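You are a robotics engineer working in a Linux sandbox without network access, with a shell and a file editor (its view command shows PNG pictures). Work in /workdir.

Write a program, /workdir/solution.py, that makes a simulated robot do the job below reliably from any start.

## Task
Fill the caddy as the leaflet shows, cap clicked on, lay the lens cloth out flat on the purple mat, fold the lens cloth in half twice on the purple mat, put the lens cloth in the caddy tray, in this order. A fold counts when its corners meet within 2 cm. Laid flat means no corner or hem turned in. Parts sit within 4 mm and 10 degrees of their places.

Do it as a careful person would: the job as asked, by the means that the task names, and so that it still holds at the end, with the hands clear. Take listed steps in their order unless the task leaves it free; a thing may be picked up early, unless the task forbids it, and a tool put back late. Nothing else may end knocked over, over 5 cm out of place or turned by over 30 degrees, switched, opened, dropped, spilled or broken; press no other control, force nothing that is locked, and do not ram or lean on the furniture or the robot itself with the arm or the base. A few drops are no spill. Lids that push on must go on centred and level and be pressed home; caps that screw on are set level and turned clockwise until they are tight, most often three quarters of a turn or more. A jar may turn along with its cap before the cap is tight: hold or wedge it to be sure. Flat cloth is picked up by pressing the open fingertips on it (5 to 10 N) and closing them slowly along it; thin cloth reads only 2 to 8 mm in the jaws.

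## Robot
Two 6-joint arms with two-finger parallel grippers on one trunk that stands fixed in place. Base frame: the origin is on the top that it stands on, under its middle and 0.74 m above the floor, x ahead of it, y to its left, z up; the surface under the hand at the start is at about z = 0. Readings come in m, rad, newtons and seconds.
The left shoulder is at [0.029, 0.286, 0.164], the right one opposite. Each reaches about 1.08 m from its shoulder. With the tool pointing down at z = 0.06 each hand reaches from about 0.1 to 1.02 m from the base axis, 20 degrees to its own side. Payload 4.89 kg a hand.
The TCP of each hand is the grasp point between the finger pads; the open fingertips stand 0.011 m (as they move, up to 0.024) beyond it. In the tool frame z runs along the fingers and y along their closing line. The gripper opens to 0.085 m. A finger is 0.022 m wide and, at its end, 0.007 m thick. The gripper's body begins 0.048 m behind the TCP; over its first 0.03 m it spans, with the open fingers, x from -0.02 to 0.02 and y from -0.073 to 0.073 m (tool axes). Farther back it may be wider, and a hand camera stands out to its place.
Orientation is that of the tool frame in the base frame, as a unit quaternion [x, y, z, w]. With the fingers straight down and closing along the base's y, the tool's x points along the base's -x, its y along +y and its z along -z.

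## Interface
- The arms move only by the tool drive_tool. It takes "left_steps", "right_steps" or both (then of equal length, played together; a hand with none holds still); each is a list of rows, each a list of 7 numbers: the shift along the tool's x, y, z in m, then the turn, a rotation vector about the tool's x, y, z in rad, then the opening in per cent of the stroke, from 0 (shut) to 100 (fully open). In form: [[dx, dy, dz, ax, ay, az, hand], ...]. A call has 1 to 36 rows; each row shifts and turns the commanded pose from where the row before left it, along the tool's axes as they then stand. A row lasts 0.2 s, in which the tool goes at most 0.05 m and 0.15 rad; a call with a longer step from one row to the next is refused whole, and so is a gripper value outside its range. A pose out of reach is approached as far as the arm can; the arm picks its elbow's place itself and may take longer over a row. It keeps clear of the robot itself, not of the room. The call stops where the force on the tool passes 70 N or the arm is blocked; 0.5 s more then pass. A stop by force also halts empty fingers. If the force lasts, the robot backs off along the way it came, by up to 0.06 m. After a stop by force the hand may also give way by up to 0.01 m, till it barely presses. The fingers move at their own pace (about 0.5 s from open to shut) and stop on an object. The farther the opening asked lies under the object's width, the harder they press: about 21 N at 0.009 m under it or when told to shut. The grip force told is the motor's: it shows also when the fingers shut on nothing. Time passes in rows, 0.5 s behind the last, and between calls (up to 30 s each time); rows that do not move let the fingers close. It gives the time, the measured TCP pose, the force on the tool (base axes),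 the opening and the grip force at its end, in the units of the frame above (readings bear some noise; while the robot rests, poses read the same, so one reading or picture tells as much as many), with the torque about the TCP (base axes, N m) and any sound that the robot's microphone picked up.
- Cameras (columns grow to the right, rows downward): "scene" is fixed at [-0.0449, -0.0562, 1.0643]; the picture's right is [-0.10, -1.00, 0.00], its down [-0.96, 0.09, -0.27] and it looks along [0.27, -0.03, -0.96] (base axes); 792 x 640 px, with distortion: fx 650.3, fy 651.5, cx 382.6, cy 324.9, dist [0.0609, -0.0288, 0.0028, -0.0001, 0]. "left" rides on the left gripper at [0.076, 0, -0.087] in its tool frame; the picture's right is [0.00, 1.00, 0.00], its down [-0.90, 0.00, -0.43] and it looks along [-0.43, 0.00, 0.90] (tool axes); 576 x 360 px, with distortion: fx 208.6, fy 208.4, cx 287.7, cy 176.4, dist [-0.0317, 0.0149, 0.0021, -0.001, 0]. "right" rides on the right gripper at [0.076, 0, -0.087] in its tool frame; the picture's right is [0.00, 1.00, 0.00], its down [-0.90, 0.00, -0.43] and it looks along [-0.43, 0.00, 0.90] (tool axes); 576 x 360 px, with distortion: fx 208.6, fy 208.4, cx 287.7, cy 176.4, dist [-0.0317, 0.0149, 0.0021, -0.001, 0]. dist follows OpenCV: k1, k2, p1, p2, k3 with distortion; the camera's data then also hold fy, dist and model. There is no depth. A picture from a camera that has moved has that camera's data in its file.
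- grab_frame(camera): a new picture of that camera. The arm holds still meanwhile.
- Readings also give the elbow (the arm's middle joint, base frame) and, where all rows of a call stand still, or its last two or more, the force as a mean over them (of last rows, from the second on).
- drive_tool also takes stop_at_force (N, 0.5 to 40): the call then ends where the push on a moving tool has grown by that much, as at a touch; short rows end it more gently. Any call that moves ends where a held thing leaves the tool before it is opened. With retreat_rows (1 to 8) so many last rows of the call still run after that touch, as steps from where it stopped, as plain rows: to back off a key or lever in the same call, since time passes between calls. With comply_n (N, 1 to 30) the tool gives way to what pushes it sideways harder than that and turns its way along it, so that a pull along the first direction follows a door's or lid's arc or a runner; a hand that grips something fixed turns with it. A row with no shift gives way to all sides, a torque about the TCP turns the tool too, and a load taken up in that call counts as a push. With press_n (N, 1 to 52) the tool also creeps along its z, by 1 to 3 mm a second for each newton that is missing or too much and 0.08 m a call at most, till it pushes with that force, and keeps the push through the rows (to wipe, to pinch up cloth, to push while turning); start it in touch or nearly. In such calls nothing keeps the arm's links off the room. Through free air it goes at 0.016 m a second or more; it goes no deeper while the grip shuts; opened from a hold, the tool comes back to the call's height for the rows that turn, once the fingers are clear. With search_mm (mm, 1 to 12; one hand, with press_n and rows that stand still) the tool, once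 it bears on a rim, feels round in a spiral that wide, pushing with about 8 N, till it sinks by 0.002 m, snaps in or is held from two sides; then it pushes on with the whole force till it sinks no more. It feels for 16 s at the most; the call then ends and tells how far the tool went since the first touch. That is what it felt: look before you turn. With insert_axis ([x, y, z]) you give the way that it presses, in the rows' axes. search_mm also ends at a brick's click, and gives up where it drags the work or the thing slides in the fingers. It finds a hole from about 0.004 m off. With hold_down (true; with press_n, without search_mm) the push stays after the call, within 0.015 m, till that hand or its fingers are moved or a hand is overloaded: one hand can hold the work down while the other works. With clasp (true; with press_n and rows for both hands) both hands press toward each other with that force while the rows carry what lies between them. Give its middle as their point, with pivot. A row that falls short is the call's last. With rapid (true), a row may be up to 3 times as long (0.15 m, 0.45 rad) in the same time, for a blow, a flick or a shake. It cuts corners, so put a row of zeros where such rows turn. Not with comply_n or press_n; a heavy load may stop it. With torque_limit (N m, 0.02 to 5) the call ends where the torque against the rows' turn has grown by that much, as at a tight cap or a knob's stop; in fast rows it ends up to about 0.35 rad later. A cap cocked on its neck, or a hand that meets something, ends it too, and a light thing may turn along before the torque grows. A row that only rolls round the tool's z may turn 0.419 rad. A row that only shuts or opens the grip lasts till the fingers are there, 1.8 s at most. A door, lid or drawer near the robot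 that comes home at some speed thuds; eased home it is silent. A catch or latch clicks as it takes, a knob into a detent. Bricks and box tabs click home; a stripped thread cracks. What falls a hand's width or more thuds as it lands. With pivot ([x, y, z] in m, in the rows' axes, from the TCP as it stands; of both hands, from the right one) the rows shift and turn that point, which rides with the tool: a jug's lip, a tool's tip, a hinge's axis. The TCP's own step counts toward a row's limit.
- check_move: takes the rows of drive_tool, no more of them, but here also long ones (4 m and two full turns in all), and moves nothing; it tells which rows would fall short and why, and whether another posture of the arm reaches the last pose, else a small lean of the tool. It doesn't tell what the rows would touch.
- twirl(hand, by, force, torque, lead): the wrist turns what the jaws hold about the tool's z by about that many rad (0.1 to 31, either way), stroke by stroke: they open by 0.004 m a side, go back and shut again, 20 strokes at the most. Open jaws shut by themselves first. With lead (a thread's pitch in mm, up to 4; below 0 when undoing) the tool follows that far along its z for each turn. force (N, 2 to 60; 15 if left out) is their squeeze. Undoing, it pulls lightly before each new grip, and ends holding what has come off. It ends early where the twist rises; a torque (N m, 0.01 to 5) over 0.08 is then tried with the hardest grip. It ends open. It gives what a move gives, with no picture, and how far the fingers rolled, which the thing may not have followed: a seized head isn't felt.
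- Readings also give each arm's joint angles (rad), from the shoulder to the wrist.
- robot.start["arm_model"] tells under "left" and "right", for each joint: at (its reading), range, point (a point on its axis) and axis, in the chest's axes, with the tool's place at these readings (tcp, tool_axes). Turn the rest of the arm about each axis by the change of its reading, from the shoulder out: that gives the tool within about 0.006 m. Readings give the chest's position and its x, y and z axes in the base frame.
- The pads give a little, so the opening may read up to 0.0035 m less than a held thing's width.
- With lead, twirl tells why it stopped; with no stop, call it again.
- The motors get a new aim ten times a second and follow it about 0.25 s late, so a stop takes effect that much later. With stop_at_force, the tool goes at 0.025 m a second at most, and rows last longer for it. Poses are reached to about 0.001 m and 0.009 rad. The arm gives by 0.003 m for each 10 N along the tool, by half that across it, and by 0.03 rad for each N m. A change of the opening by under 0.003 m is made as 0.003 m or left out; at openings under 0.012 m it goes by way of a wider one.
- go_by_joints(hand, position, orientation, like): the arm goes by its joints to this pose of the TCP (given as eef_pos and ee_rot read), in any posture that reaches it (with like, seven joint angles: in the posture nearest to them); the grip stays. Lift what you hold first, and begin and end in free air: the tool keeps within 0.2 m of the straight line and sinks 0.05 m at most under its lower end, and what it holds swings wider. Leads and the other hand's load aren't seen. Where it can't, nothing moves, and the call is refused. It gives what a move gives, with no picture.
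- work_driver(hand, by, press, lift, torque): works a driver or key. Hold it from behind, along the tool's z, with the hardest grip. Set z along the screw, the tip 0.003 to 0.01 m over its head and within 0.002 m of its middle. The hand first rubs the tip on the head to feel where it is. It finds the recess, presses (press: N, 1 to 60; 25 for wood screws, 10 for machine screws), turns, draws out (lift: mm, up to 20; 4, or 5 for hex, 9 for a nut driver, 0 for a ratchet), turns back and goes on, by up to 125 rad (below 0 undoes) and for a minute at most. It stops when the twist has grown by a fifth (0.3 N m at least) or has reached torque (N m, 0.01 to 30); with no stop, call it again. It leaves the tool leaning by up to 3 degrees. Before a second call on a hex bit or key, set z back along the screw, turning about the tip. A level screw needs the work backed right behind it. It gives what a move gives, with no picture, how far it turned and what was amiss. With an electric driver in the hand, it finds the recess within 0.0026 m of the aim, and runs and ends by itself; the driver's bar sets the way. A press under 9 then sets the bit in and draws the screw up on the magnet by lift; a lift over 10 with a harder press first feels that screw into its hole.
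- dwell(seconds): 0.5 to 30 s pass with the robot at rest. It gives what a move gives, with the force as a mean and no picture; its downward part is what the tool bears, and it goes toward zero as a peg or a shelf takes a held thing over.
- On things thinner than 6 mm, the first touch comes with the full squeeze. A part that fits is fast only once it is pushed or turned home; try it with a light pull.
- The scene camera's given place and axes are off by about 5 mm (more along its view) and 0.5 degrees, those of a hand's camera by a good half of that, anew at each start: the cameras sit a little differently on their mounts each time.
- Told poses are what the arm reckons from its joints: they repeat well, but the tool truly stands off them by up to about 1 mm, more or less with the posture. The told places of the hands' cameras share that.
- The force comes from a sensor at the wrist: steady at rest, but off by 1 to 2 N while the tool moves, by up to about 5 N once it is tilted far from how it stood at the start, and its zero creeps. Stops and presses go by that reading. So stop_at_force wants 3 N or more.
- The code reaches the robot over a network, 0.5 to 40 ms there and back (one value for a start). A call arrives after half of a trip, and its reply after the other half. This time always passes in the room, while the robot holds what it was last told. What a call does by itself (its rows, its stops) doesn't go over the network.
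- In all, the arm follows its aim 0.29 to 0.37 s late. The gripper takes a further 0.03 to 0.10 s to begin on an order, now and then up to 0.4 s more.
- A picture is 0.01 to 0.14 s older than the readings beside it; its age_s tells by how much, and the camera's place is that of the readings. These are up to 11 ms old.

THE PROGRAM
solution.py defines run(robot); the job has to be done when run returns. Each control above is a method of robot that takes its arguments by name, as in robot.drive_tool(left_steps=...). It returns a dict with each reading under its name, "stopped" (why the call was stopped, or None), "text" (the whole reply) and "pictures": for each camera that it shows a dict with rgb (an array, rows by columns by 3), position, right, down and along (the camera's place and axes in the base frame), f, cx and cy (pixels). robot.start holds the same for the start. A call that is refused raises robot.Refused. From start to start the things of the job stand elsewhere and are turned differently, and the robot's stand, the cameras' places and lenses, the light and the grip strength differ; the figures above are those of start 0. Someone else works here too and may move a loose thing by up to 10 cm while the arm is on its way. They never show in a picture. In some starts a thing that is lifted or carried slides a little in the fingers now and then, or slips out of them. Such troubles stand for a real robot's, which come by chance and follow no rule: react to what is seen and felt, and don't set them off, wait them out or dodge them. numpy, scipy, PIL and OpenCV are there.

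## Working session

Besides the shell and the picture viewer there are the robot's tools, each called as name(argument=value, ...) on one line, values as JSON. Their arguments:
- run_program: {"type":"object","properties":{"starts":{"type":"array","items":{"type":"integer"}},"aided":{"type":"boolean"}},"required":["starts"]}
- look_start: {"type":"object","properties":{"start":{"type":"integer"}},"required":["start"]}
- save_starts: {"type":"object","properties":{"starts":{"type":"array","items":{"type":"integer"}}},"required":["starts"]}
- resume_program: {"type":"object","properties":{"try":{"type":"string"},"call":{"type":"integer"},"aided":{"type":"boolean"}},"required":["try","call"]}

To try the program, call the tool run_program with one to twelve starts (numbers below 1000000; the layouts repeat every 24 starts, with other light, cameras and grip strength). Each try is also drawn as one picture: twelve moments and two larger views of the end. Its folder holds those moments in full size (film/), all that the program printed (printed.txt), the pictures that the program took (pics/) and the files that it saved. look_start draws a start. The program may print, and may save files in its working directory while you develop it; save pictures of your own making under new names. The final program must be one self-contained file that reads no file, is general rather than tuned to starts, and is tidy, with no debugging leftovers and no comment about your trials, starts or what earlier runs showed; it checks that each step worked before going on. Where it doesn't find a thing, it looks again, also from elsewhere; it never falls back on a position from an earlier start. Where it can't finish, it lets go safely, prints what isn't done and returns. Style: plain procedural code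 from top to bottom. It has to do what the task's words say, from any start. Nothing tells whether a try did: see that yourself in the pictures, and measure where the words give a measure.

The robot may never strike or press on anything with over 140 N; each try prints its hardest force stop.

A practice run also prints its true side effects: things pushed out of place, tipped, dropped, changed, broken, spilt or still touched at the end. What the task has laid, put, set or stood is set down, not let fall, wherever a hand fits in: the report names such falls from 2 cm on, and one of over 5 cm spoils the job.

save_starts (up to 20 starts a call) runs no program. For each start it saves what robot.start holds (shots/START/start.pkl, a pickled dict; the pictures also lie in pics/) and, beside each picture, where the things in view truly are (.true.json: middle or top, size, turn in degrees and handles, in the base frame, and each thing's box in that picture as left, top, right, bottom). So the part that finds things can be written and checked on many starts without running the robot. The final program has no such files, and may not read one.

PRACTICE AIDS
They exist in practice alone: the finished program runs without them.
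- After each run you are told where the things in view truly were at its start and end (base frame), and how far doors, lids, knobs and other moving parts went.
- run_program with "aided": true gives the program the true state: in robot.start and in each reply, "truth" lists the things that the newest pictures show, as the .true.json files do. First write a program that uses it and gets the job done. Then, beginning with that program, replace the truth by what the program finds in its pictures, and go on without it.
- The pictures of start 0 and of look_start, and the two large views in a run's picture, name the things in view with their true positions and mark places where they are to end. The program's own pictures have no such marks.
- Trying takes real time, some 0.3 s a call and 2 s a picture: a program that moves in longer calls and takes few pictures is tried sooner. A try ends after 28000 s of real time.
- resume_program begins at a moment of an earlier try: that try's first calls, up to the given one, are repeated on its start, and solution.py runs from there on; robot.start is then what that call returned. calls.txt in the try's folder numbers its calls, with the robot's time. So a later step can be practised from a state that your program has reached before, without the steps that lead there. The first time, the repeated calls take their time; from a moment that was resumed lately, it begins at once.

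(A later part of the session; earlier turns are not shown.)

View /workdir/view/a.png

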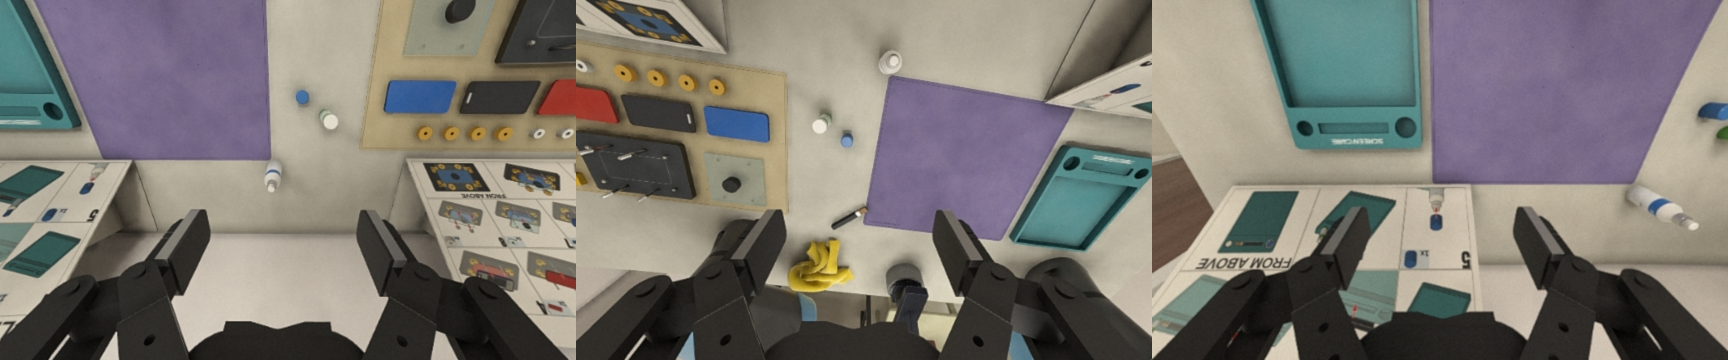

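View /workdir/runs/004_start0/film.png

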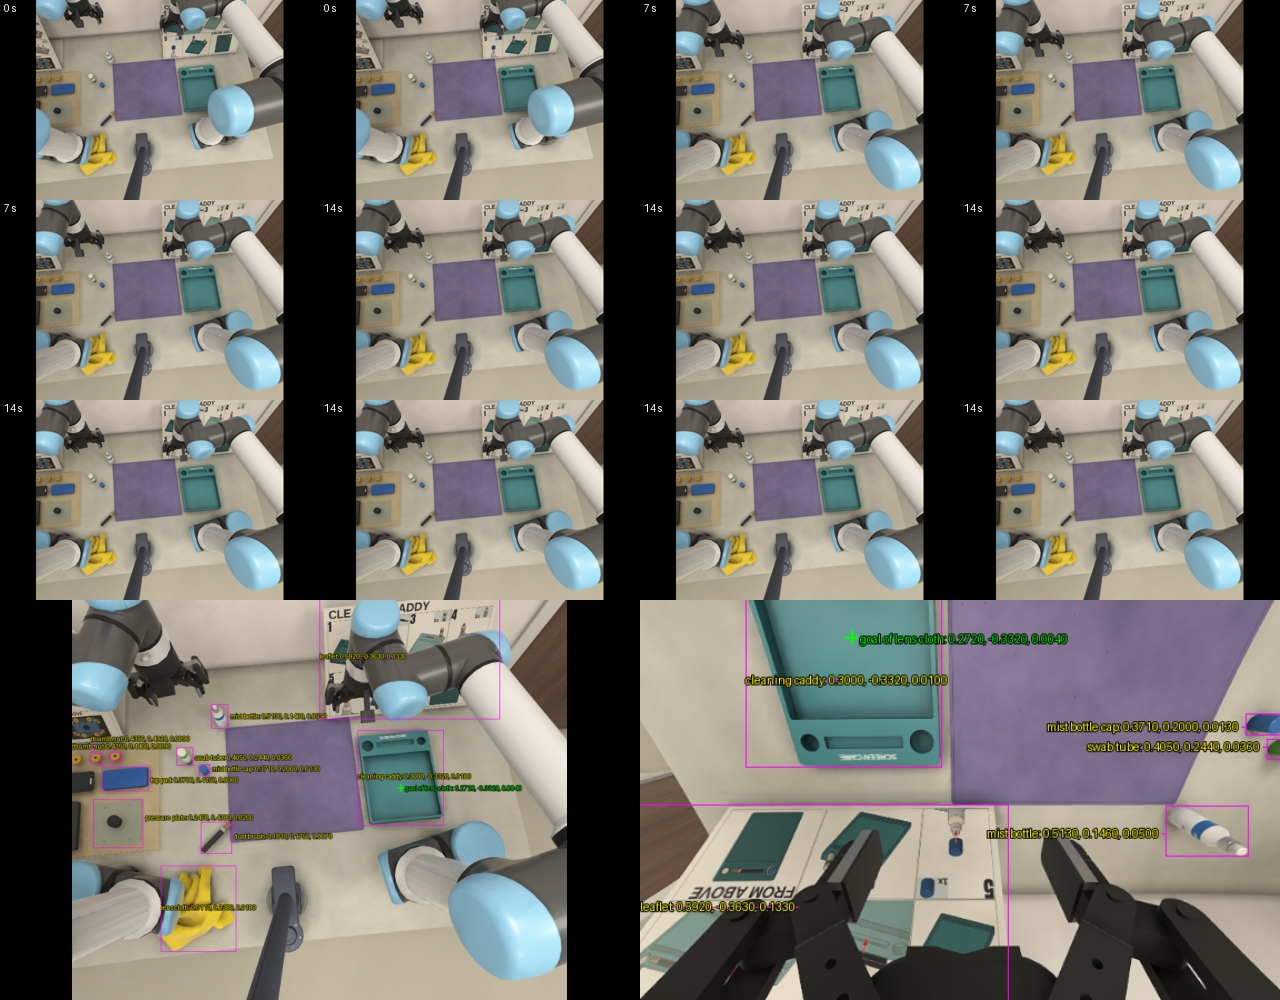

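```bash
cd /workdir; mkdir -p src; cat > src/motion.py <<'E'
import cv2
import numpy as np
from scipy import ndimage
from scipy.optimize import least_squares
from scipy.spatial.transform import Rotation

HANDS = ("left", "right")
OTHER = {"left": "right", "right": "left"}
SIDE = {"left": 1.0, "right": -1.0}
STROKE = 0.085
ARM_OFFSET = 0.134      # the tool stands this far beside the plane of the arm
ROLL_RANGE = 2.98
DOWN = np.diag([-1.0, 1.0, -1.0])
UP = np.array([0.0, 0.0, 1.0])

S = {}                  # the robot, its last readings and what is known of the room


class Trouble(Exception):
    """A step could not be done."""


# ---------------------------------------------------------------- geometry

def unit(v):
    v = np.asarray(v, float)
    return v / max(np.linalg.norm(v), 1e-12)


def wrap(a):
    return (a + np.pi) % (2 * np.pi) - np.pi


def way(angle):
    return np.array([np.cos(angle), np.sin(angle)])


def angle_of(v):
    return float(np.arctan2(v[1], v[0]))


def across(v):
    return np.array([-v[1], v[0]])


def at(xy, z):
    return np.array([xy[0], xy[1], z], float)


def dist(a, b):
    return float(np.linalg.norm(np.asarray(a, float) - np.asarray(b, float)))


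def pose(p, heading, lean=(0.0, 0.0)):
    """A tool pose: place, the way the hand camera faces, and the way the fingers lean (rad)."""
    return np.array([p[0], p[1], p[2], heading, lean[0], lean[1]], float)


def axes_of(q):
    tilt = Rotation.from_rotvec([q[5], -q[4], 0.0])
    return (tilt * Rotation.from_rotvec([0.0, 0.0, q[3]])).as_matrix() @ DOWN


def arm_bearing(hand, p):
    d = np.asarray(p[:2]) - S["base"][hand]
    return angle_of(d) + SIDE[hand] * np.arcsin(min(1.0, ARM_OFFSET / np.linalg.norm(d)))


def unwound(hand, q):
    """The same pose, its heading within the half turn either side of the arm's bearing."""
    q = np.array(q, float)
    bearing = arm_bearing(hand, q[:3] - 0.242 * axes_of(q)[:, 2])
    q[3] = bearing + wrap(q[3] - bearing)
    return q


def roll_of(hand, q):
    return wrap(q[3] - arm_bearing(hand, q[:3] - 0.242 * axes_of(q)[:, 2]))


# ---------------------------------------------------------------- readings and moves

def note(reply):
    S["last"] = {**S.get("last", {}), **reply}
    return reply


def tool_frame(hand):
    r = S["last"]
    return np.array(r[hand + "_eef_pos"]), Rotation.from_quat(r[hand + "_ee_rot"]).as_matrix()


def here(hand):
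    p, m = tool_frame(hand)
    z = m[:, 2]
    lean = unit(z[:2]) * np.arccos(np.clip(-z[2], -1, 1))
    level = Rotation.from_rotvec([-lean[1], lean[0], 0.0]).as_matrix() @ m
    return unwound(hand, pose(p, angle_of(-level[:, 0]), lean))


def width(hand):
    return S["last"][hand + "_gripper_width"]


def force(hand):
    return np.array(S["last"][hand + "_force"], float)


def rows_between(hand, poses, openings):
    p, m = tool_frame(hand)
    rows = []
    for q, opening in zip(poses, openings):
        n = axes_of(q)
        turn = Rotation.from_matrix(m.T @ n).as_rotvec()
        grip = float(np.clip(100 * opening / STROKE, 0, 100))
        rows.append([float(v) for v in (*(m.T @ (q[:3] - p)), *turn, grip)])
        p, m = q[:3], n
    return rows


def leg_rows(a, b, step):
    turn = np.hypot(b[3] - a[3], dist(a[4:], b[4:]))
    return max(1, int(np.ceil(max(dist(a[:3], b[:3]) / step, turn / min(0.14, step * 6)))))


def drive(routes, step=0.045, grip=None, hold=0, **options):
    """Lead the hands along their lists of poses, leg by leg together, and then stand for some rows."""
    tracks = {h: [here(h)] for h in routes}
    for leg in zip(*routes.values()):
        goals = {h: unwound(h, q) for h, q in zip(routes, leg)}
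        n = max(leg_rows(tracks[h][-1], goals[h], step) for h in routes)
        for h in routes:
            tracks[h] += list(np.linspace(tracks[h][-1], goals[h], n + 1)[1:])
    tracks = {h: t[1:] + [t[-1]] * hold for h, t in tracks.items()}
    for h in routes:
        if grip is not None:
            S["grip"][h] = grip[h] if isinstance(grip, dict) else grip
    total = len(next(iter(tracks.values())))
    reply = None
    for i in range(0, total, 36):
        steps = {h + "_steps": rows_between(h, t[i:i + 36], [S["grip"][h]] * 36) for h, t in tracks.items()}
        reply = note(S["robot"].drive_tool(**steps, **options))
        if reply["stopped"]:
            break
    return reply


def go(hand, *poses, **options):
    return drive({hand: list(poses)}, **options)


def still(hands, openings, **options):
    """Rows that stand still while the fingers follow the openings."""
    steps = {}
    for h in hands:
        steps[h + "_steps"] = [[0.0] * 6 + [float(np.clip(100 * o / STROKE, 0, 100))] for o in openings]
        S["grip"][h] = openings[-1]
    return note(S["robot"].drive_tool(**steps, **options))


def shifted(hand, d):
    q = here(hand)
    q[:3] += d
    return q


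def at_height(q, z):
    q = np.array(q, float)
    q[2] = z
    return q


def shortfall(routes):
    """What the robot says against these routes, or an empty text."""
    steps = {}
    for h, poses in routes.items():
        track = [here(h)]
        for q in poses:
            track += list(np.linspace(track[-1], unwound(h, q), 4)[1:])
        steps[h + "_steps"] = rows_between(h, track[1:], [S["grip"][h]] * 36)
    text = S["robot"].check_move(**steps)["text"]
    return text if "fall short" in text else ""


def begin(robot):
    S.clear()
    S["robot"] = robot
    note(robot.start)
    S["base"] = {h: np.array([0.06, 0.42 * SIDE[h]]) for h in HANDS}
    S["grip"] = {h: STROKE if width(h) > 0.08 else (0.0 if width(h) < 0.012 else width(h)) for h in HANDS}

E
cat > src/dbg.py <<'E'

import time as _time, pickle as _pickle
def T(name):
    for t in S["last"].get("truth", []):
        if t["name"] == name: return t
def snap(cam, tag=None):
    r = S["robot"].grab_frame(camera=cam)
    if "truth" in r: S["last"]["truth"] = r["truth"]
    p = r["pictures"][cam]
    S["n"] = S.get("n", 0) + 1
    _pickle.dump((p, r.get("truth"), {k: v for k, v in S["last"].items() if k not in ("pictures", "truth", "text", "arm_model")}), open("v%03d_%s_%s.pkl" % (S["n"], cam, tag or ""), "wb"))
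    return p
def say(tag, r=None):
    c = T("lens cloth")
    print("[%s] t=%.1f" % (tag, S["last"]["time_s"]), "|".join("%s %s w=%.4f F=%s" % (h[0], np.round(here(h), 3).tolist(), width(h), force(h).tolist()) for h in HANDS), (r or {}).get("stopped") or "")
    if c: print("     cloth", c["own_corners"], c["lies_open"], c["top_z"])
E
cat > mont.py <<'E'
import sys,glob,pickle,cv2,numpy as np,os
# usage: mont.py run [cols] [scale] [from] [to]
run=sys.argv[1]; cols=int(sys.argv[2]) if len(sys.argv)>2 else 3; sc=float(sys.argv[3]) if len(sys.argv)>3 else 1
d=sorted(glob.glob(f'runs/{run}*'))[0]
fs=sorted(glob.glob(d+'/v*.pkl'))
if len(sys.argv)>4:
    if sys.argv[4][0].isdigit() and len(sys.argv)>5: fs=[f for f in fs if int(sys.argv[4])<=int(os.path.basename(f)[1:4])<=int(sys.argv[5])]
    else: fs=[f for f in fs if any(k in os.path.basename(f) for k in sys.argv[4].split(','))]
W,H=int(576*sc),int(360*sc); ims=[]
for f in fs:
    im=pickle.load(open(f,'rb'))[0]['rgb'][:,:,::-1]
    s=min(W/im.shape[1],H/im.shape[0]); im=cv2.resize(im,(int(im.shape[1]*s),int(im.shape[0]*s)),interpolation=cv2.INTER_AREA if s<1 else cv2.INTER_CUBIC)
    c=np.zeros((H,W,3),np.uint8); c[:im.shape[0],:im.shape[1]]=im[:H,:W]
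    cv2.putText(c,os.path.basename(f)[1:-4],(3,14),0,0.5,(0,0,255),1); ims.append(c)
while len(ims)%cols: ims.append(np.zeros((H,W,3),np.uint8))
cv2.imwrite('view/a.png',np.vstack([np.hstack(ims[i:i+cols]) for i in range(0,len(ims),cols)]))
E
cat > src/exp.py <<'E'

def run(robot):
    begin(robot)
    say("start")
    c = T("lens cloth")
    L = here("left")
    r = drive({"left": [pose([0.42, 0.35, 0.42], 0), pose([0.3, 0.7, 0.42], 1.0), pose([0.0, 0.78, 0.42], 1.8)],
               "right": [pose([0.45, -0.2, 0.3], 0.3), pose([0.35, 0.0, 0.3], 1.0), pose([0.25, 0.15, 0.25], 2.6)]})
    say("park", r)
    snap("right"); snap("scene"); snap("left")
    for p in [(0.1, 0.19), (0.05, 0.2), (0.0, 0.2), (-0.05, 0.2), (0.1, 0.26), (0.1, 0.05), (0.16, 0.28)]:
        print(p, shortfall({"right": [pose([*p, 0.2], 2.6), pose([*p, 0.02], 2.6)]}))
    c0 = np.array(c["own_corners"][0])
    r = go("right", pose([0.12, 0.2, 0.12], 3.0), grip=0.085); say("over", r)
    snap("right")
    g = c0[:2] + unit(np.array(c["centre"][:2]) - c0[:2]) * 0.02
    r = go("right", pose([*g, 0.05], 2.8), grip=0.04); say("above", r)
    snap("right")
    r = go("right", pose([*g, 0.0], 2.8), stop_at_force=5); say("touch", r)
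    r = still(["right"], [0.04] * 3, press_n=6); say("press", r)
    snap("right")
    r = still(["right"], list(np.linspace(0.04, 0, 10)) + [0, 0], press_n=6); say("pinch", r); print(r["text"])
    snap("right")
    r = go("right", shifted("right", [0, 0, 0.1])); say("lift", r)
    snap("right")
    r = go("right", pose([0.15, 0.15, 0.48], 2.0), pose([0.33, -0.04, 0.48], 1.0)); say("lift", r)
    r = go("left", pose([0.3, 0.7, 0.42], 1.0), pose([0.35, 0.3, 0.35], -1.5), pose([0.33, 0.22, 0.25], -1.57, (0, -0.9))); say("look", r)
    snap("left"); snap("scene"); snap("right")
    r = go("right", pose([0.33, -0.04, 0.48], 0.0)); say("turn", r); snap("left")
    r = go("right", pose([0.33, -0.04, 0.48], -1.0)); say("turn", r); snap("left")
E
cat src/motion.py src/dbg.py src/exp.py > solution.py
```

```text
(no output)
```

run_program(starts=[0], aided=true)

```text
start 0: the program ran to its end; ended at 38 s after 31 calls; force stops 0; side effects: polishing cloth is still touched; picture: runs/005_start0/film.png
truly, at the start (base frame, m): dust brush middle [0.181, 0.175, 0.007], turned -47.0 degrees; swab tube middle [0.405, 0.244, 0.036], turned -176.0 degrees; mist bottle middle [0.513, 0.146, 0.05], turned 71.0 degrees; mist bottle cap middle [0.371, 0.2, 0.013], turned 46.0 degrees; lens cloth middle [0.011, 0.238, 0.018], its own corners [[0.106, 0.191, 0.001], [0.103, 0.261, 0.008], [-0.064, 0.255, 0.001], [-0.033, 0.135, 0.001]], 28% lying open; purple mat top [0.33, -0.04, 0.002], turned -90.0 degrees; caddy tray top [0.272, -0.332, 0.004], turned -90.0 degrees; leaflet middle [0.592, -0.363, 0.133], turned -90.0 degrees; cleaning caddy middle [0.3, -0.332, 0.01], turned -90.0 degrees; thumb nut middle [0.435, 0.44, 0.009], turned -90.0 degrees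; top pad middle [0.37, 0.415, 0.006], turned -90.0 degrees
truly, at the end (base frame, m): dust brush middle [0.241, 0.185, 0.007], turned -47.0 degrees; swab tube middle [0.405, 0.244, 0.036], turned -176.0 degrees; mist bottle middle [0.513, 0.146, 0.05], turned 71.0 degrees; mist bottle cap middle [0.371, 0.2, 0.013], turned 46.0 degrees; lens cloth middle [0.339, -0.059, 0.313], its own corners [[0.322, -0.024, 0.455], [0.349, -0.028, 0.233], [0.303, -0.086, 0.139], [0.313, -0.019, 0.269]], 11% lying open; purple mat top [0.33, -0.04, 0.002], turned -90.0 degrees; caddy tray top [0.272, -0.332, 0.004], turned -90.0 degrees; top pad middle [0.37, 0.415, 0.006], turned -90.0 degrees; pressure plate middle [0.245, 0.43, 0.02], turned -90.0 degrees; thumb nut middle [0.435, 0.492, 0.009], turned -90.0 degrees; new screen middle [0.37, 0.558, 0.01], turned -90.0 degrees; thumb nut middle [0.435, 0.544, 0.009], turned -90.0 degrees
97, 0.002, 0.003] w=0.0851 F=[0.1, -0.4, 0.6]|r [0.088, 0.2, 0.026, 2.802, -0.006, 0.001] w=0.0036 F=[-0.1, -1.5, 6.0] 
     cloth [[0.104, 0.183, 0.007], [0.103, 0.264, 0.008], [-0.064, 0.255, 0.001], [-0.033, 0.135, 0.001]] 0.27 0.045
time_s: 21.0
left_eef_pos: [0.0002, 0.7803, 0.4194]
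left_ee_rot: [0.783, -0.623, 0.0, -0.002]
left_force: [0.1, -0.4, 0.6]
left_mean force: [0.12, -0.44, 0.49]
left_wrist_torque: [0.07, 0.01, 0.01]
left_gripper_width: 0.0851
left_finger_force: 0.0
left_joint angles: [-2.114, -0.339, 0.0, 1.66, 1.323, 1.566, -0.316]
left_elbow: [0.1389, 0.3031, 0.565]
right_eef_pos: [0.0882, 0.2004, 0.0262]
right_ee_rot: [0.986, -0.169, -0.003, 0.0]
right_force: [-0.1, -1.5, 6.0]
right_mean force: [0.03, -0.12, 6.27]
right_wrist_torque: [0.09, 0.05, -0.01]
right_gripper_width: 0.0036
right_finger_force: 2.3
right_joint angles: [1.306, 0.531, 0.0, 1.773, 2.302, 1.566, -1.497]
right_elbow: [0.1101, -0.2109, 0.5309]
right joints allow a turn about the tool's z of: [4.538, -1.571]
chest position: [-0.0001, 0.0, 0.164]
chest axes: [[1.0, 0.0, 0.0], [0.0, 1.0, 0.0], [0.0, 0.0, 1.0]]
[lift] t=22.2 l [0.0, 0.78, 0.419, 1.797, 0.002, 0.003] w=0.0851 F=[0.0, -0.5, 0.4]|r [0.088, 0.2, 0.125, 2.802, 0.001, -0.004] w=0.0025 F=[-0.4, -0.5, 0.1] 
     cloth [[0.105, 0.184, 0.105], [0.106, 0.263, 0.007], [-0.064, 0.255, 0.001], [-0.02, 0.141, 0.001]] 0.27 0.136
[lift] t=26.2 l [0.0, 0.78, 0.419, 1.797, 0.002, 0.003] w=0.0851 F=[0.1, -0.3, 0.4]|r [0.33, -0.042, 0.477, 1.001, -0.006, -0.001] w=0.0025 F=[0.4, -0.1, 0.3] 
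     cloth [[0.32, -0.057, 0.452], [0.333, -0.046, 0.233], [0.412, -0.053, 0.143], [0.34, -0.082, 0.273]] 0.11 0.485
[look] t=33.2 l [0.33, 0.22, 0.25, -1.577, -0.003, -0.898] w=0.0851 F=[0.2, -4.5, 1.8]|r [0.33, -0.042, 0.477, 0.994, -0.004, 0.007] w=0.0025 F=[0.3, -0.4, -0.2] 
     cloth [[0.32, -0.057, 0.452], [0.313, -0.027, 0.233], [0.384, -0.039, 0.138], [0.324, -0.063, 0.268]] 0.11 0.485
[turn] t=35.5 l [0.33, 0.22, 0.25, -1.576, -0.004, -0.896] w=0.0851 F=[0.1, -4.6, 1.7]|r [0.33, -0.04, 0.48, 0.004, -0.002, -0.006] w=0.0025 F=[0.4, -0.3, 0.4] 
     cloth [[0.313, -0.04, 0.455], [0.334, -0.02, 0.234], [0.357, -0.088, 0.14], [0.308, -0.043, 0.268]] 0.11 0.487
[turn] t=37.7 l [0.33, 0.22, 0.25, -1.574, -0.001, -0.898] w=0.0851 F=[-0.1, -4.4, 1.9]|r [0.33, -0.039, 0.48, -0.999, 0.002, -0.001] w=0.0025 F=[0.3, -0.3, 0.4] 
     cloth [[0.322, -0.024, 0.455], [0.349, -0.028, 0.233], [0.303, -0.086, 0.139], [0.313, -0.019, 0.269]] 0.11 0.488
```

```bash
cd /workdir; d=$(ls -d runs/* | tail -1); echo $d; grep -v -E '^(left|right|chest)' $d/printed.txt | cut -c1-260; python3 mont.py $(basename $d) 3
```

```text
runs/005_start0
[start] t=0.0 l [0.534, 0.173, 0.326, 0.0, 0.0, 0.0] w=0.0851 F=[0.0, 0.0, 0.0]|r [0.522, -0.205, 0.24, 0.0, 0.0, 0.0] w=0.0851 F=[0.0, 0.0, 0.0] 
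     cloth [[0.106, 0.191, 0.001], [0.103, 0.261, 0.008], [-0.064, 0.255, 0.001], [-0.033, 0.135, 0.001]] 0.28 0.045
[park] t=6.1 l [0.0, 0.78, 0.42, 1.796, 0.005, 0.003] w=0.0851 F=[-0.3, -0.4, 0.4]|r [0.25, 0.15, 0.25, 2.601, 0.002, -0.001] w=0.0851 F=[0.7, -1.3, 1.4] 
     cloth [[0.106, 0.191, 0.001], [0.103, 0.261, 0.008], [-0.064, 0.255, 0.001], [-0.033, 0.135, 0.001]] 0.28 0.045
(0.1, 0.19) 
(0.05, 0.2) 
(0.0, 0.2) 
(-0.05, 0.2) 
(0.1, 0.26) 
(0.1, 0.05) 
(0.16, 0.28) right hand would fall short: row 3 (row 3: the arm would meet the other arm; short by 0.057 m and 0.0 rad; another posture of the arm reaches the last pose)
[over] t=7.8 l [0.0, 0.78, 0.419, 1.797, 0.002, 0.003] w=0.0851 F=[0.3, -0.6, 0.5]|r [0.119, 0.2, 0.12, 2.997, 0.0, 0.004] w=0.0851 F=[0.4, -0.7, 0.4] 
     cloth [[0.106, 0.191, 0.001], [0.103, 0.261, 0.008], [-0.064, 0.255, 0.001], [-0.033, 0.135, 0.001]] 0.28 0.045
[above] t=9.4 l [0.0, 0.78, 0.419, 1.797, 0.002, 0.003] w=0.0851 F=[0.0, -0.3, 0.4]|r [0.089, 0.199, 0.05, 2.804, -0.001, -0.004] w=0.0401 F=[0.6, 0.0, 0.9] 
     cloth [[0.106, 0.191, 0.001], [0.103, 0.261, 0.008], [-0.064, 0.255, 0.001], [-0.033, 0.135, 0.001]] 0.28 0.045
[touch] t=11.4 l [0.0, 0.78, 0.419, 1.797, 0.002, 0.003] w=0.0851 F=[0.3, -0.6, 0.4]|r [0.088, 0.201, 0.024, 2.804, -0.0, -0.002] w=0.0401 F=[-0.2, -0.8, 2.2] stopped in row 2 (right hand): the force on the tool changed by as much as was asked; the commanded p
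     cloth [[0.109, 0.187, 0.001], [0.103, 0.264, 0.008], [-0.064, 0.255, 0.001], [-0.033, 0.135, 0.001]] 0.28 0.045
[press] t=12.6 l [0.0, 0.78, 0.419, 1.797, 0.002, 0.003] w=0.0851 F=[0.2, -0.4, 0.6]|r [0.088, 0.2, 0.024, 2.804, 0.0, -0.0] w=0.0405 F=[0.0, -0.2, 5.9] 
     cloth [[0.109, 0.187, 0.001], [0.103, 0.264, 0.008], [-0.064, 0.255, 0.001], [-0.033, 0.135, 0.001]] 0.28 0.045
[pinch] t=21.0 l [0.0, 0.78, 0.419, 1.797, 0.002, 0.003] w=0.0851 F=[0.1, -0.4, 0.6]|r [0.088, 0.2, 0.026, 2.802, -0.006, 0.001] w=0.0036 F=[-0.1, -1.5, 6.0] 
     cloth [[0.104, 0.183, 0.007], [0.103, 0.264, 0.008], [-0.064, 0.255, 0.001], [-0.033, 0.135, 0.001]] 0.27 0.045
time_s: 21.0
[lift] t=22.2 l [0.0, 0.78, 0.419, 1.797, 0.002, 0.003] w=0.0851 F=[0.0, -0.5, 0.4]|r [0.088, 0.2, 0.125, 2.802, 0.001, -0.004] w=0.0025 F=[-0.4, -0.5, 0.1] 
     cloth [[0.105, 0.184, 0.105], [0.106, 0.263, 0.007], [-0.064, 0.255, 0.001], [-0.02, 0.141, 0.001]] 0.27 0.136
[lift] t=26.2 l [0.0, 0.78, 0.419, 1.797, 0.002, 0.003] w=0.0851 F=[0.1, -0.3, 0.4]|r [0.33, -0.042, 0.477, 1.001, -0.006, -0.001] w=0.0025 F=[0.4, -0.1, 0.3] 
     cloth [[0.32, -0.057, 0.452], [0.333, -0.046, 0.233], [0.412, -0.053, 0.143], [0.34, -0.082, 0.273]] 0.11 0.485
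[look] t=33.2 l [0.33, 0.22, 0.25, -1.577, -0.003, -0.898] w=0.0851 F=[0.2, -4.5, 1.8]|r [0.33, -0.042, 0.477, 0.994, -0.004, 0.007] w=0.0025 F=[0.3, -0.4, -0.2] 
     cloth [[0.32, -0.057, 0.452], [0.313, -0.027, 0.233], [0.384, -0.039, 0.138], [0.324, -0.063, 0.268]] 0.11 0.485
[turn] t=35.5 l [0.33, 0.22, 0.25, -1.576, -0.004, -0.896] w=0.0851 F=[0.1, -4.6, 1.7]|r [0.33, -0.04, 0.48, 0.004, -0.002, -0.006] w=0.0025 F=[0.4, -0.3, 0.4] 
     cloth [[0.313, -0.04, 0.455], [0.334, -0.02, 0.234], [0.357, -0.088, 0.14], [0.308, -0.043, 0.268]] 0.11 0.487
[turn] t=37.7 l [0.33, 0.22, 0.25, -1.574, -0.001, -0.898] w=0.0851 F=[-0.1, -4.4, 1.9]|r [0.33, -0.039, 0.48, -0.999, 0.002, -0.001] w=0.0025 F=[0.3, -0.3, 0.4] 
     cloth [[0.322, -0.024, 0.455], [0.349, -0.028, 0.233], [0.303, -0.086, 0.139], [0.313, -0.019, 0.269]] 0.11 0.488
```

View /workdir/view/a.png

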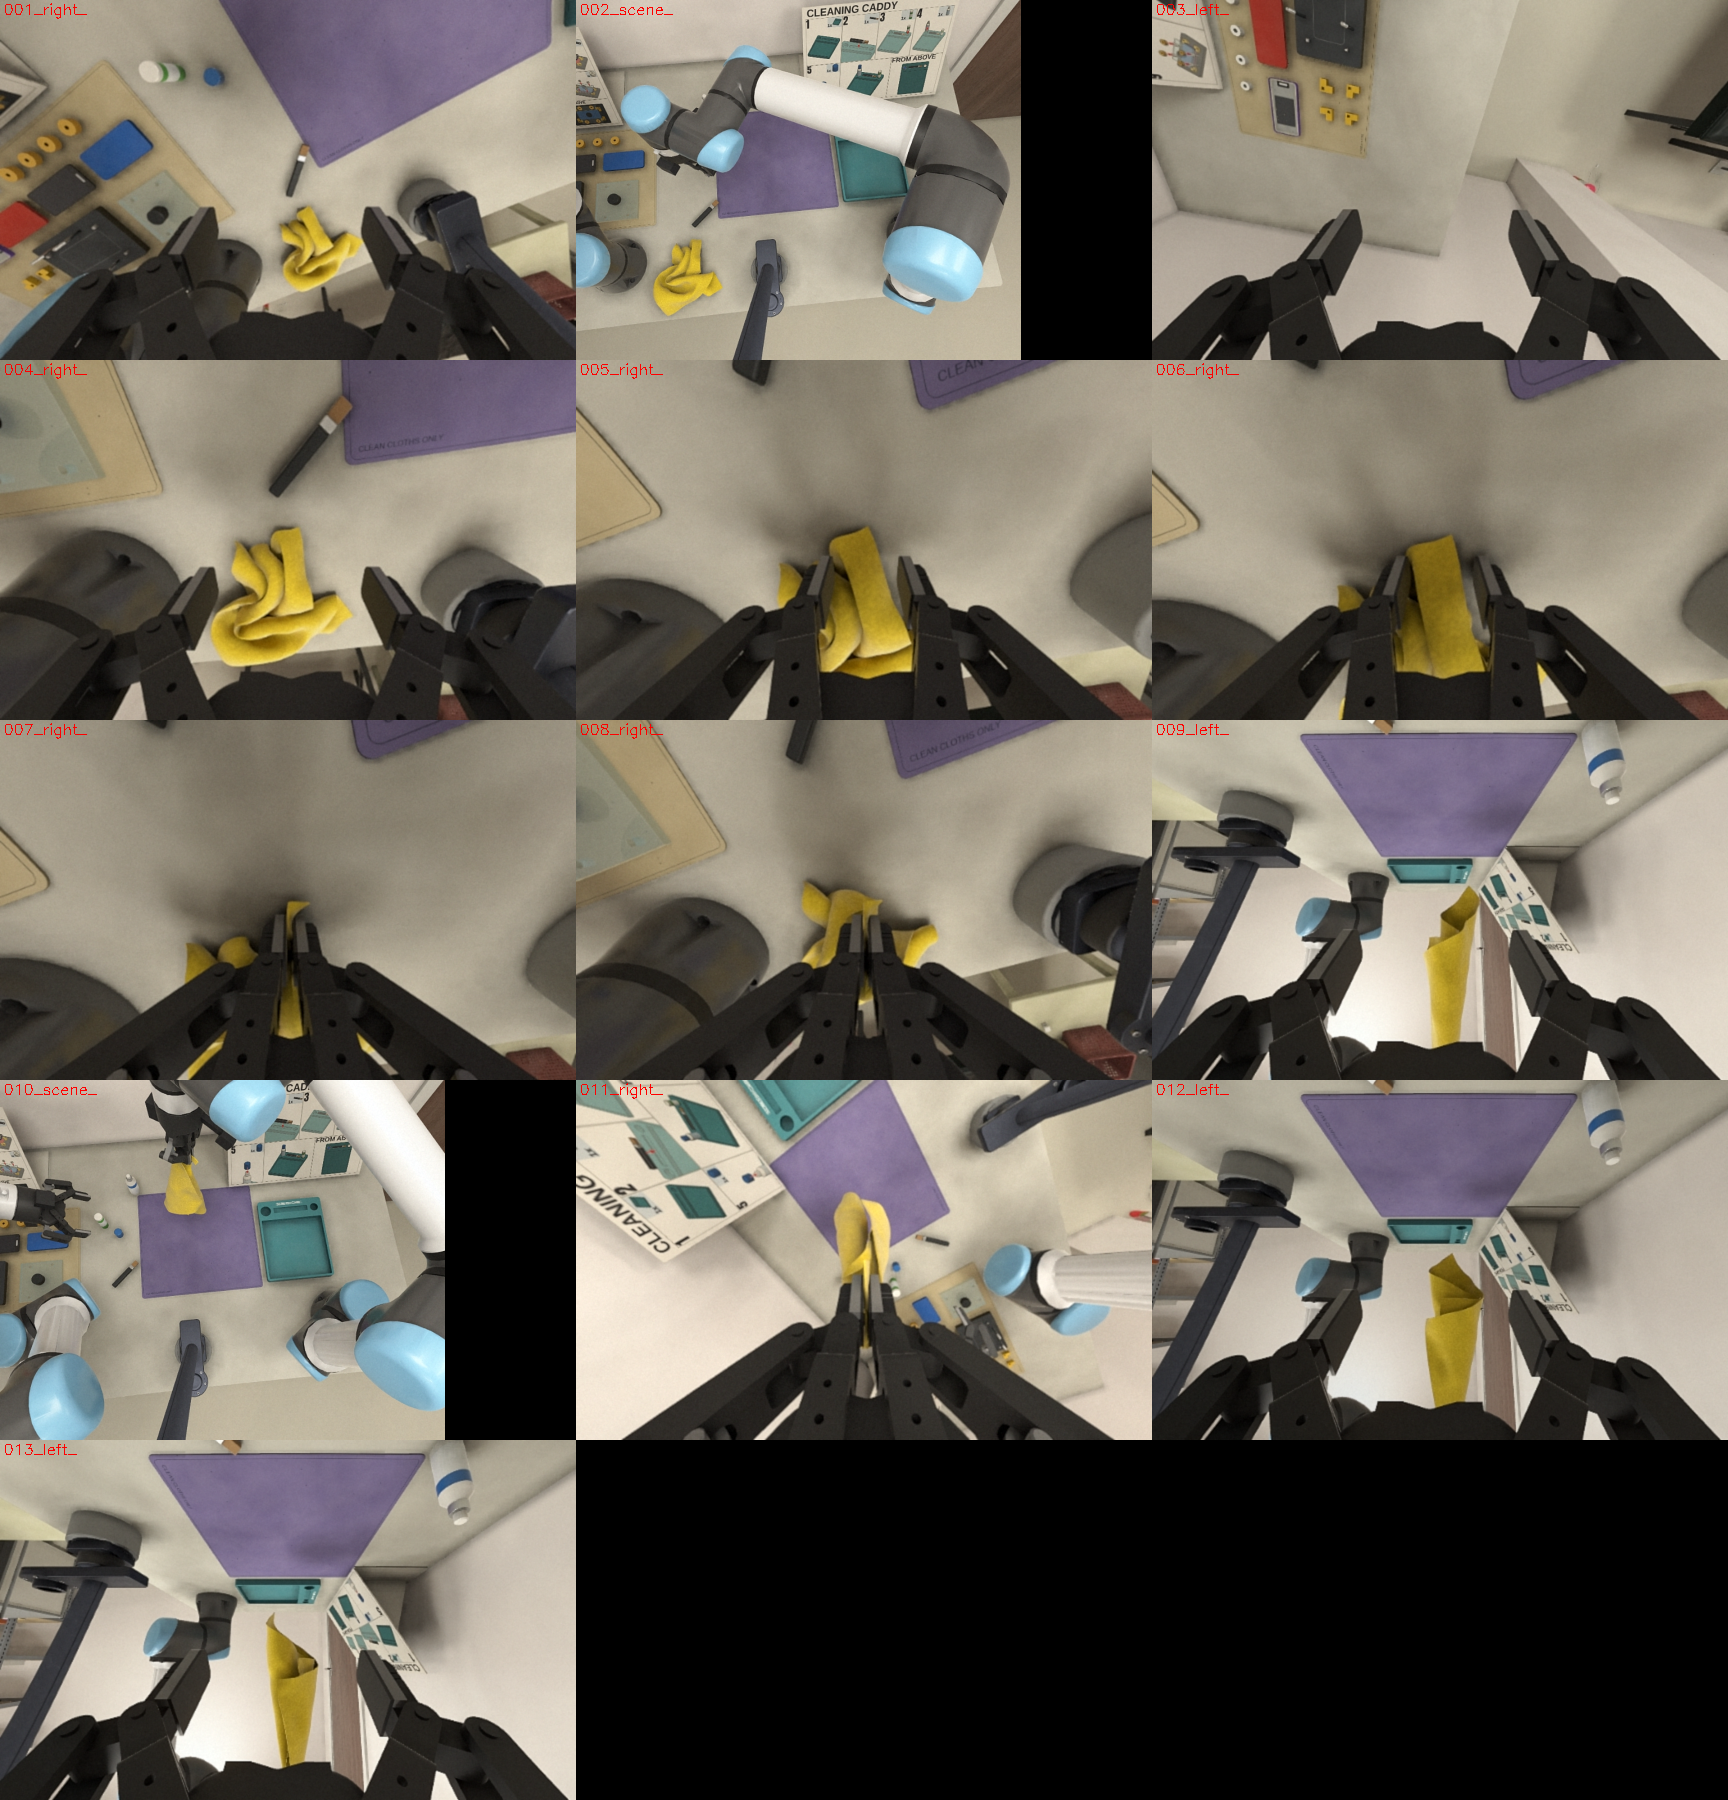

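```bash
cd /workdir
cat > src/dbg.py <<'E'

import time as _time, pickle as _pickle
_T0 = _time.time()
def log(*a):
    with open("log.txt", "a") as f: print(*a, file=f)
def T(name):
    for t in S["last"].get("truth", []):
        if t["name"] == name: return t
def keep(p, cam, tag, truth=None):
    S["n"] = S.get("n", 0) + 1
    _pickle.dump((p, truth, {k: v for k, v in S["last"].items() if k not in ("pictures", "truth", "text", "arm_model")}), open("v%03d_%s_%s.pkl" % (S["n"], cam, tag or ""), "wb"))
def snap(cam, tag=None):
    r = S["robot"].grab_frame(camera=cam)
    if "truth" in r: S["last"]["truth"] = r["truth"]
    p = r["pictures"][cam]
    keep(p, cam, tag, r.get("truth"))
    return p
def say(tag, r=None):
    c = T("lens cloth")
    f = lambda v: " ".join("%.0f" % (1000 * x) for x in v)
    log("[%s] t=%.0f/%.0f" % (tag, S["last"]["time_s"], _time.time() - _T0), " | ".join("%s %s h%.1f w%.1f" % (h[0], f(here(h)[:3]), here(h)[3], 1000 * width(h)) for h in HANDS), ((r or {}).get("stopped") or "")[:70],
        ("C " + ", ".join(f(k) for k in c["own_corners"]) + " open %.2f top %.0f" % (c["lies_open"], 1000 * c["top_z"])) if c else "")
E
cat > src/cam.py <<'E'

# ---------------------------------------------------------------- cameras

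def lens(pic):
    k = np.array([[pic["f"], 0, pic["cx"]], [0, pic.get("fy", pic["f"]), pic["cy"]], [0, 0, 1.0]])
    return k, np.asarray(pic.get("dist", np.zeros(5)), float)


def camera_axes(pic):
    return np.array([pic["right"], pic["down"], pic["along"]], float)


def project(pic, points):
    """Pixels of points in the base frame; far outside the picture for what the camera cannot see."""
    k, (k1, k2, p1, p2, k3) = lens(pic)
    c = (np.asarray(points, float) - pic["position"]) @ camera_axes(pic).T
    depth = np.maximum(c[..., 2], 1e-6)
    x, y = c[..., 0] / depth, c[..., 1] / depth
    r2 = np.minimum(x * x + y * y, 4.0)
    radial = 1 + r2 * (k1 + r2 * (k2 + r2 * k3))
    u = k[0, 0] * (x * radial + 2 * p1 * x * y + p2 * (r2 + 2 * x * x)) + k[0, 2]
    v = k[1, 1] * (y * radial + p1 * (r2 + 2 * y * y) + 2 * p2 * x * y) + k[1, 2]
    return np.where((r2 < 4.0)[..., None], np.stack([u, v], -1), -1e4)


def rays(pic, pixels):
    k, d = lens(pic)
    n = cv2.undistortPoints(np.asarray(pixels, float).reshape(-1, 1, 2), k, d).reshape(-1, 2)
    return np.c_[n, np.ones(len(n))] @ camera_axes(pic)


def on_level(pic, pixels, z):
    r = rays(pic, pixels)
    return (pic["position"] + r * ((z - pic["position"][2]) / r[:, 2:3]))[:, :2]


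def sample(image, pixels, outside=0.0):
    uv = np.asarray(pixels, np.float32)
    return cv2.remap(image, uv[..., 0], uv[..., 1], cv2.INTER_LINEAR, borderValue=(outside,) * 4)


def plan_grid(middle, half, cell):
    xs = np.arange(-half[0], half[0], cell) + middle[0]
    ys = np.arange(-half[1], half[1], cell) + middle[1]
    return np.stack(np.meshgrid(xs, ys, indexing="ij"), -1)


def from_above(pic, image, grid, z):
    """The image as it falls on the level z, at the places of the grid."""
    return sample(image, project(pic, np.dstack([grid, np.full(grid.shape[:2], z)])))

E
cat > src/exp.py <<'E'

def yellow(pic):
    c = cv2.GaussianBlur(pic["rgb"], (0, 0), 0.8).astype(np.float32) + 4
    return ((c[..., 2] < 0.42 * np.minimum(c[..., 0], c[..., 1] * 1.2)) & (c[..., 1] > 40)).astype(np.float32)

def outline(pic, middle):
    grid = plan_grid(middle, (0.3, 0.4), 0.001)
    m = from_above(pic, yellow(pic), grid, 0.004) > 0.5
    lab, n = ndimage.label(m)
    m = lab == 1 + np.argmax(np.bincount(lab.ravel())[1:])
    c = max(cv2.findContours(m.astype(np.uint8), cv2.RETR_EXTERNAL, cv2.CHAIN_APPROX_NONE)[0], key=len)[:, 0]
    return grid[c[:, 1], c[:, 0]]

def pinch(goals, opening=0.035, n=4, press=6):
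    drive({h: [at_height(q, 0.07), at_height(q, 0.032)] for h, q in goals.items()}, grip=opening)
    r = still(list(goals), [opening] * 4 + list(np.linspace(opening, 0, n + 1)[1:]) + [0], press_n=press)
    say("pinch", r)

def run(robot):
    begin(robot)
    c = T("lens cloth"); M = np.array(T("purple mat")["top"][:2])
    r = drive({"left": [pose([0.42, 0.35, 0.42], 0), pose([0.3, 0.7, 0.42], 1.0), pose([0.0, 0.78, 0.42], 1.8)],
               "right": [pose([0.45, -0.2, 0.3], 0.3), pose([0.35, 0.0, 0.3], 1.0), pose([0.2, 0.15, 0.2], 2.6)]})
    snap("right", "heap")
    c = T("lens cloth")
    c0 = np.array(c["own_corners"][0])
    g = c0[:2] + unit(np.array(c["centre"][:2]) - c0[:2]) * 0.015
    pinch({"right": pose([*g, 0], 2.8)})
    r = go("right", at_height(here("right"), 0.3), pose([0.2, M[1] + 0.15, 0.46], 2.0)); say("lift", r)
    r = drive({"right": [pose([M[0], M[1] + 0.2, 0.46], 1.57), pose([M[0], M[1] + 0.2, 0.40], 1.57)],
               "left": [pose([0.2, 0.75, 0.42], 1.2), pose([0.35, 0.65, 0.4], 0.5)]}); say("over", r)
    r = go("right", pose([M[0], M[1] - 0.2, 0.09], 1.57), step=0.03); say("laid", r)
    r = go("left", pose([M[0], M[1] + 0.22, 0.22], -1.57), grip=0.085)
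    pic = snap("left", "tail"); say("look")
    o = outline(pic, M)
    i = np.argmax(o[:, 1]); C = o[i]
    a, b = o[(i + 60) % len(o)], o[(i - 60) % len(o)]
    P = a + unit(b - a) * 0.008
    log("tip", C, "P", P)
    pinch({"left": pose([*P, 0], -1.57)})
    snap("left", "pinched")
    D = dist(here("left")[:3], here("right")[:3]); log("D", D)
    def both(x, z, D=D, y=M[1] + 0.02):
        return pose([x, y + D / 2, z], -1.57), pose([x, y - D / 2, z], 1.57)
    def run2(*pairs, **k):
        return drive({"left": [p[0] for p in pairs], "right": [p[1] for p in pairs]}, **k)
    r = run2(both(M[0], 0.33), both(M[0] + 0.12, 0.33), hold=3); say("hang", r)
    snap("scene", "hang"); snap("left", "hang")
    r = run2(both(M[0] + 0.12, 0.24), both(M[0] - 0.12, 0.035), step=0.03); say("laid", r)
    r = still(["left"], [0.04]); say("open", r)
    r = go("left", shifted("left", [0, 0.02, 0.08]), pose([M[0], M[1] + 0.2, 0.25], -1.57), grip=0.06); say("look", r)
    snap("left", "tri"); snap("scene", "tri")
E
cat src/motion.py src/cam.py src/dbg.py src/exp.py > solution.py
```

```text
(no output)
```

run_program(starts=[0,8,5], aided=true)

```text
start 0: the program ran to its end; ended at 45 s after 20 calls; force stops 0; side effects: polishing cloth is still touched; picture: runs/006_start0/film.png
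truly, at the start (base frame, m): dust brush middle [0.181, 0.175, 0.007], turned -47.0 degrees; swab tube middle [0.405, 0.244, 0.036], turned -176.0 degrees; mist bottle middle [0.513, 0.146, 0.05], turned 71.0 degrees; mist bottle cap middle [0.371, 0.2, 0.013], turned 46.0 degrees; lens cloth middle [0.011, 0.238, 0.018], its own corners [[0.106, 0.191, 0.001], [0.103, 0.261, 0.008], [-0.064, 0.255, 0.001], [-0.033, 0.135, 0.001]], 28% lying open; purple mat top [0.33, -0.04, 0.002], turned -90.0 degrees; caddy tray top [0.272, -0.332, 0.004], turned -90.0 degrees; leaflet middle [0.592, -0.363, 0.133], turned -90.0 degrees; cleaning caddy middle [0.3, -0.332, 0.01], turned -90.0 degrees; thumb nut middle [0.435, 0.44, 0.009], turned -90.0 degrees; top pad middle [0.37, 0.415, 0.006], turned -90.0 degrees
truly, at the end (base frame, m): dust brush middle [0.179, 0.176, 0.007], turned -48.0 degrees; swab tube middle [0.405, 0.244, 0.036], turned -176.0 degrees; mist bottle middle [0.513, 0.146, 0.05], turned 71.0 degrees; mist bottle cap middle [0.371, 0.2, 0.013], turned 46.0 degrees; lens cloth middle [0.272, -0.01, 0.008], its own corners [[0.209, -0.18, 0.01], [0.423, -0.057, 0.003], [0.28, 0.18, 0.001], [0.306, 0.011, 0.01]], 64% lying open; purple mat top [0.33, -0.04, 0.002], turned -90.0 degrees; caddy tray top [0.272, -0.332, 0.004], turned -90.0 degrees; cleaning caddy middle [0.3, -0.332, 0.01], turned -90.0 degrees; top pad middle [0.37, 0.415, 0.006], turned -90.0 degrees; pressure plate middle [0.245, 0.43, 0.02], turned -90.0 degrees; leaflet middle [0.592, -0.363, 0.133], turned -90.0 degrees

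start 8: the program ran to its end; ended at 33 s after 20 calls; force stops 0; side effects: polishing cloth is still touched; picture: runs/006_start8/film.png
truly, at the start (base frame, m): dust brush middle [0.219, 0.277, 0.007], turned -157.0 degrees; swab tube middle [0.55, 0.202, 0.036], turned 57.0 degrees; mist bottle middle [0.41, 0.315, 0.05], turned 62.0 degrees; mist bottle cap middle [0.568, 0.134, 0.013], turned 86.0 degrees; lens cloth middle [0.047, 0.223, 0.016], its own corners [[0.146, 0.215, 0.012], [0.112, 0.288, 0.007], [-0.013, 0.198, 0.001], [0.048, 0.111, 0.001]], 27% lying open; purple mat top [0.38, 0.01, 0.002], turned -90.0 degrees; caddy tray top [0.322, -0.282, 0.004], turned -90.0 degrees; leaflet middle [0.635, -0.342, 0.133], turned -92.0 degrees; thumb nut middle [0.485, 0.49, 0.009], turned -90.0 degrees; top pad middle [0.42, 0.465, 0.006], turned -90.0 degrees; cleaning caddy middle [0.35, -0.282, 0.01], turned -90.0 degrees; thumb nut middle [0.485, 0.542, 0.009], turned -90.0 degrees; pressure plate middle [0.295, 0.48, 0.02], turned -90.0 degrees
truly, at the end (base frame, m): dust brush middle [0.219, 0.277, 0.007], turned -157.0 degrees; swab tube middle [0.55, 0.202, 0.036], turned 57.0 degrees; mist bottle middle [0.41, 0.315, 0.05], turned 62.0 degrees; mist bottle cap middle [0.568, 0.134, 0.013], turned 86.0 degrees; lens cloth middle [0.32, -0.106, 0.033], its own corners [[0.39, -0.208, 0.107], [0.308, -0.046, 0.003], [0.167, -0.012, 0.004], [0.266, -0.107, 0.003]], 35% lying open; purple mat top [0.38, 0.01, 0.002], turned -90.0 degrees; caddy tray top [0.322, -0.282, 0.004], turned -90.0 degrees; cleaning caddy middle [0.35, -0.282, 0.01], turned -90.0 degrees; leaflet middle [0.635, -0.342, 0.133], turned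 -92.0 degrees; top pad middle [0.42, 0.465, 0.006], turned -90.0 degrees; pressure plate middle [0.295, 0.48, 0.02], turned -90.0 degrees; thumb nut middle [0.485, 0.542, 0.009], turned -90.0 degrees

start 5: the program ran to its end; ended at 45 s after 20 calls; force stops 0; side effects: polishing cloth is still touched; picture: runs/006_start5/film.png
truly, at the start (base frame, m): dust brush middle [0.311, 0.162, 0.008], turned 91.0 degrees; swab tube middle [0.373, 0.241, 0.036], turned 28.0 degrees; mist bottle middle [0.139, 0.137, 0.05], turned 118.0 degrees; mist bottle cap middle [0.219, 0.161, 0.013], turned 87.0 degrees; lens cloth middle [-0.007, 0.251, 0.017], its own corners [[0.071, 0.194, 0.012], [0.081, 0.267, 0.008], [-0.08, 0.273, 0.001], [-0.062, 0.154, 0.001]], 25% lying open; purple mat top [0.33, -0.04, 0.002], turned -90.0 degrees; leaflet middle [0.594, -0.406, 0.133], turned -90.0 degrees; cleaning caddy middle [0.3, -0.332, 0.01], turned -90.0 degrees; thumb nut middle [0.435, 0.44, 0.009], turned -90.0 degrees; top pad middle [0.37, 0.415, 0.006], turned -90.0 degrees; thumb nut middle [0.435, 0.492, 0.009], turned -90.0 degrees
truly, at the end (base frame, m): dust brush middle [0.302, 0.166, 0.007], turned 64.0 degrees; swab tube middle [0.373, 0.241, 0.036], turned 28.0 degrees; mist bottle middle [0.139, 0.137, 0.05], turned 118.0 degrees; mist bottle cap middle [0.219, 0.161, 0.013], turned 87.0 degrees; lens cloth middle [0.276, -0.012, 0.009], its own corners [[0.21, -0.153, 0.015], [0.422, -0.08, 0.003], [0.304, 0.127, 0.003], [0.315, 0.043, 0.003]], 57% lying open; purple mat top [0.33, -0.04, 0.002], turned -90.0 degrees; caddy tray top [0.272, -0.332, 0.004], turned -90.0 degrees; cleaning caddy middle [0.3, -0.332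, 0.01], turned -90.0 degrees; top pad middle [0.37, 0.415, 0.006], turned -90.0 degrees; pressure plate middle [0.245, 0.43, 0.02], turned -90.0 degrees
```

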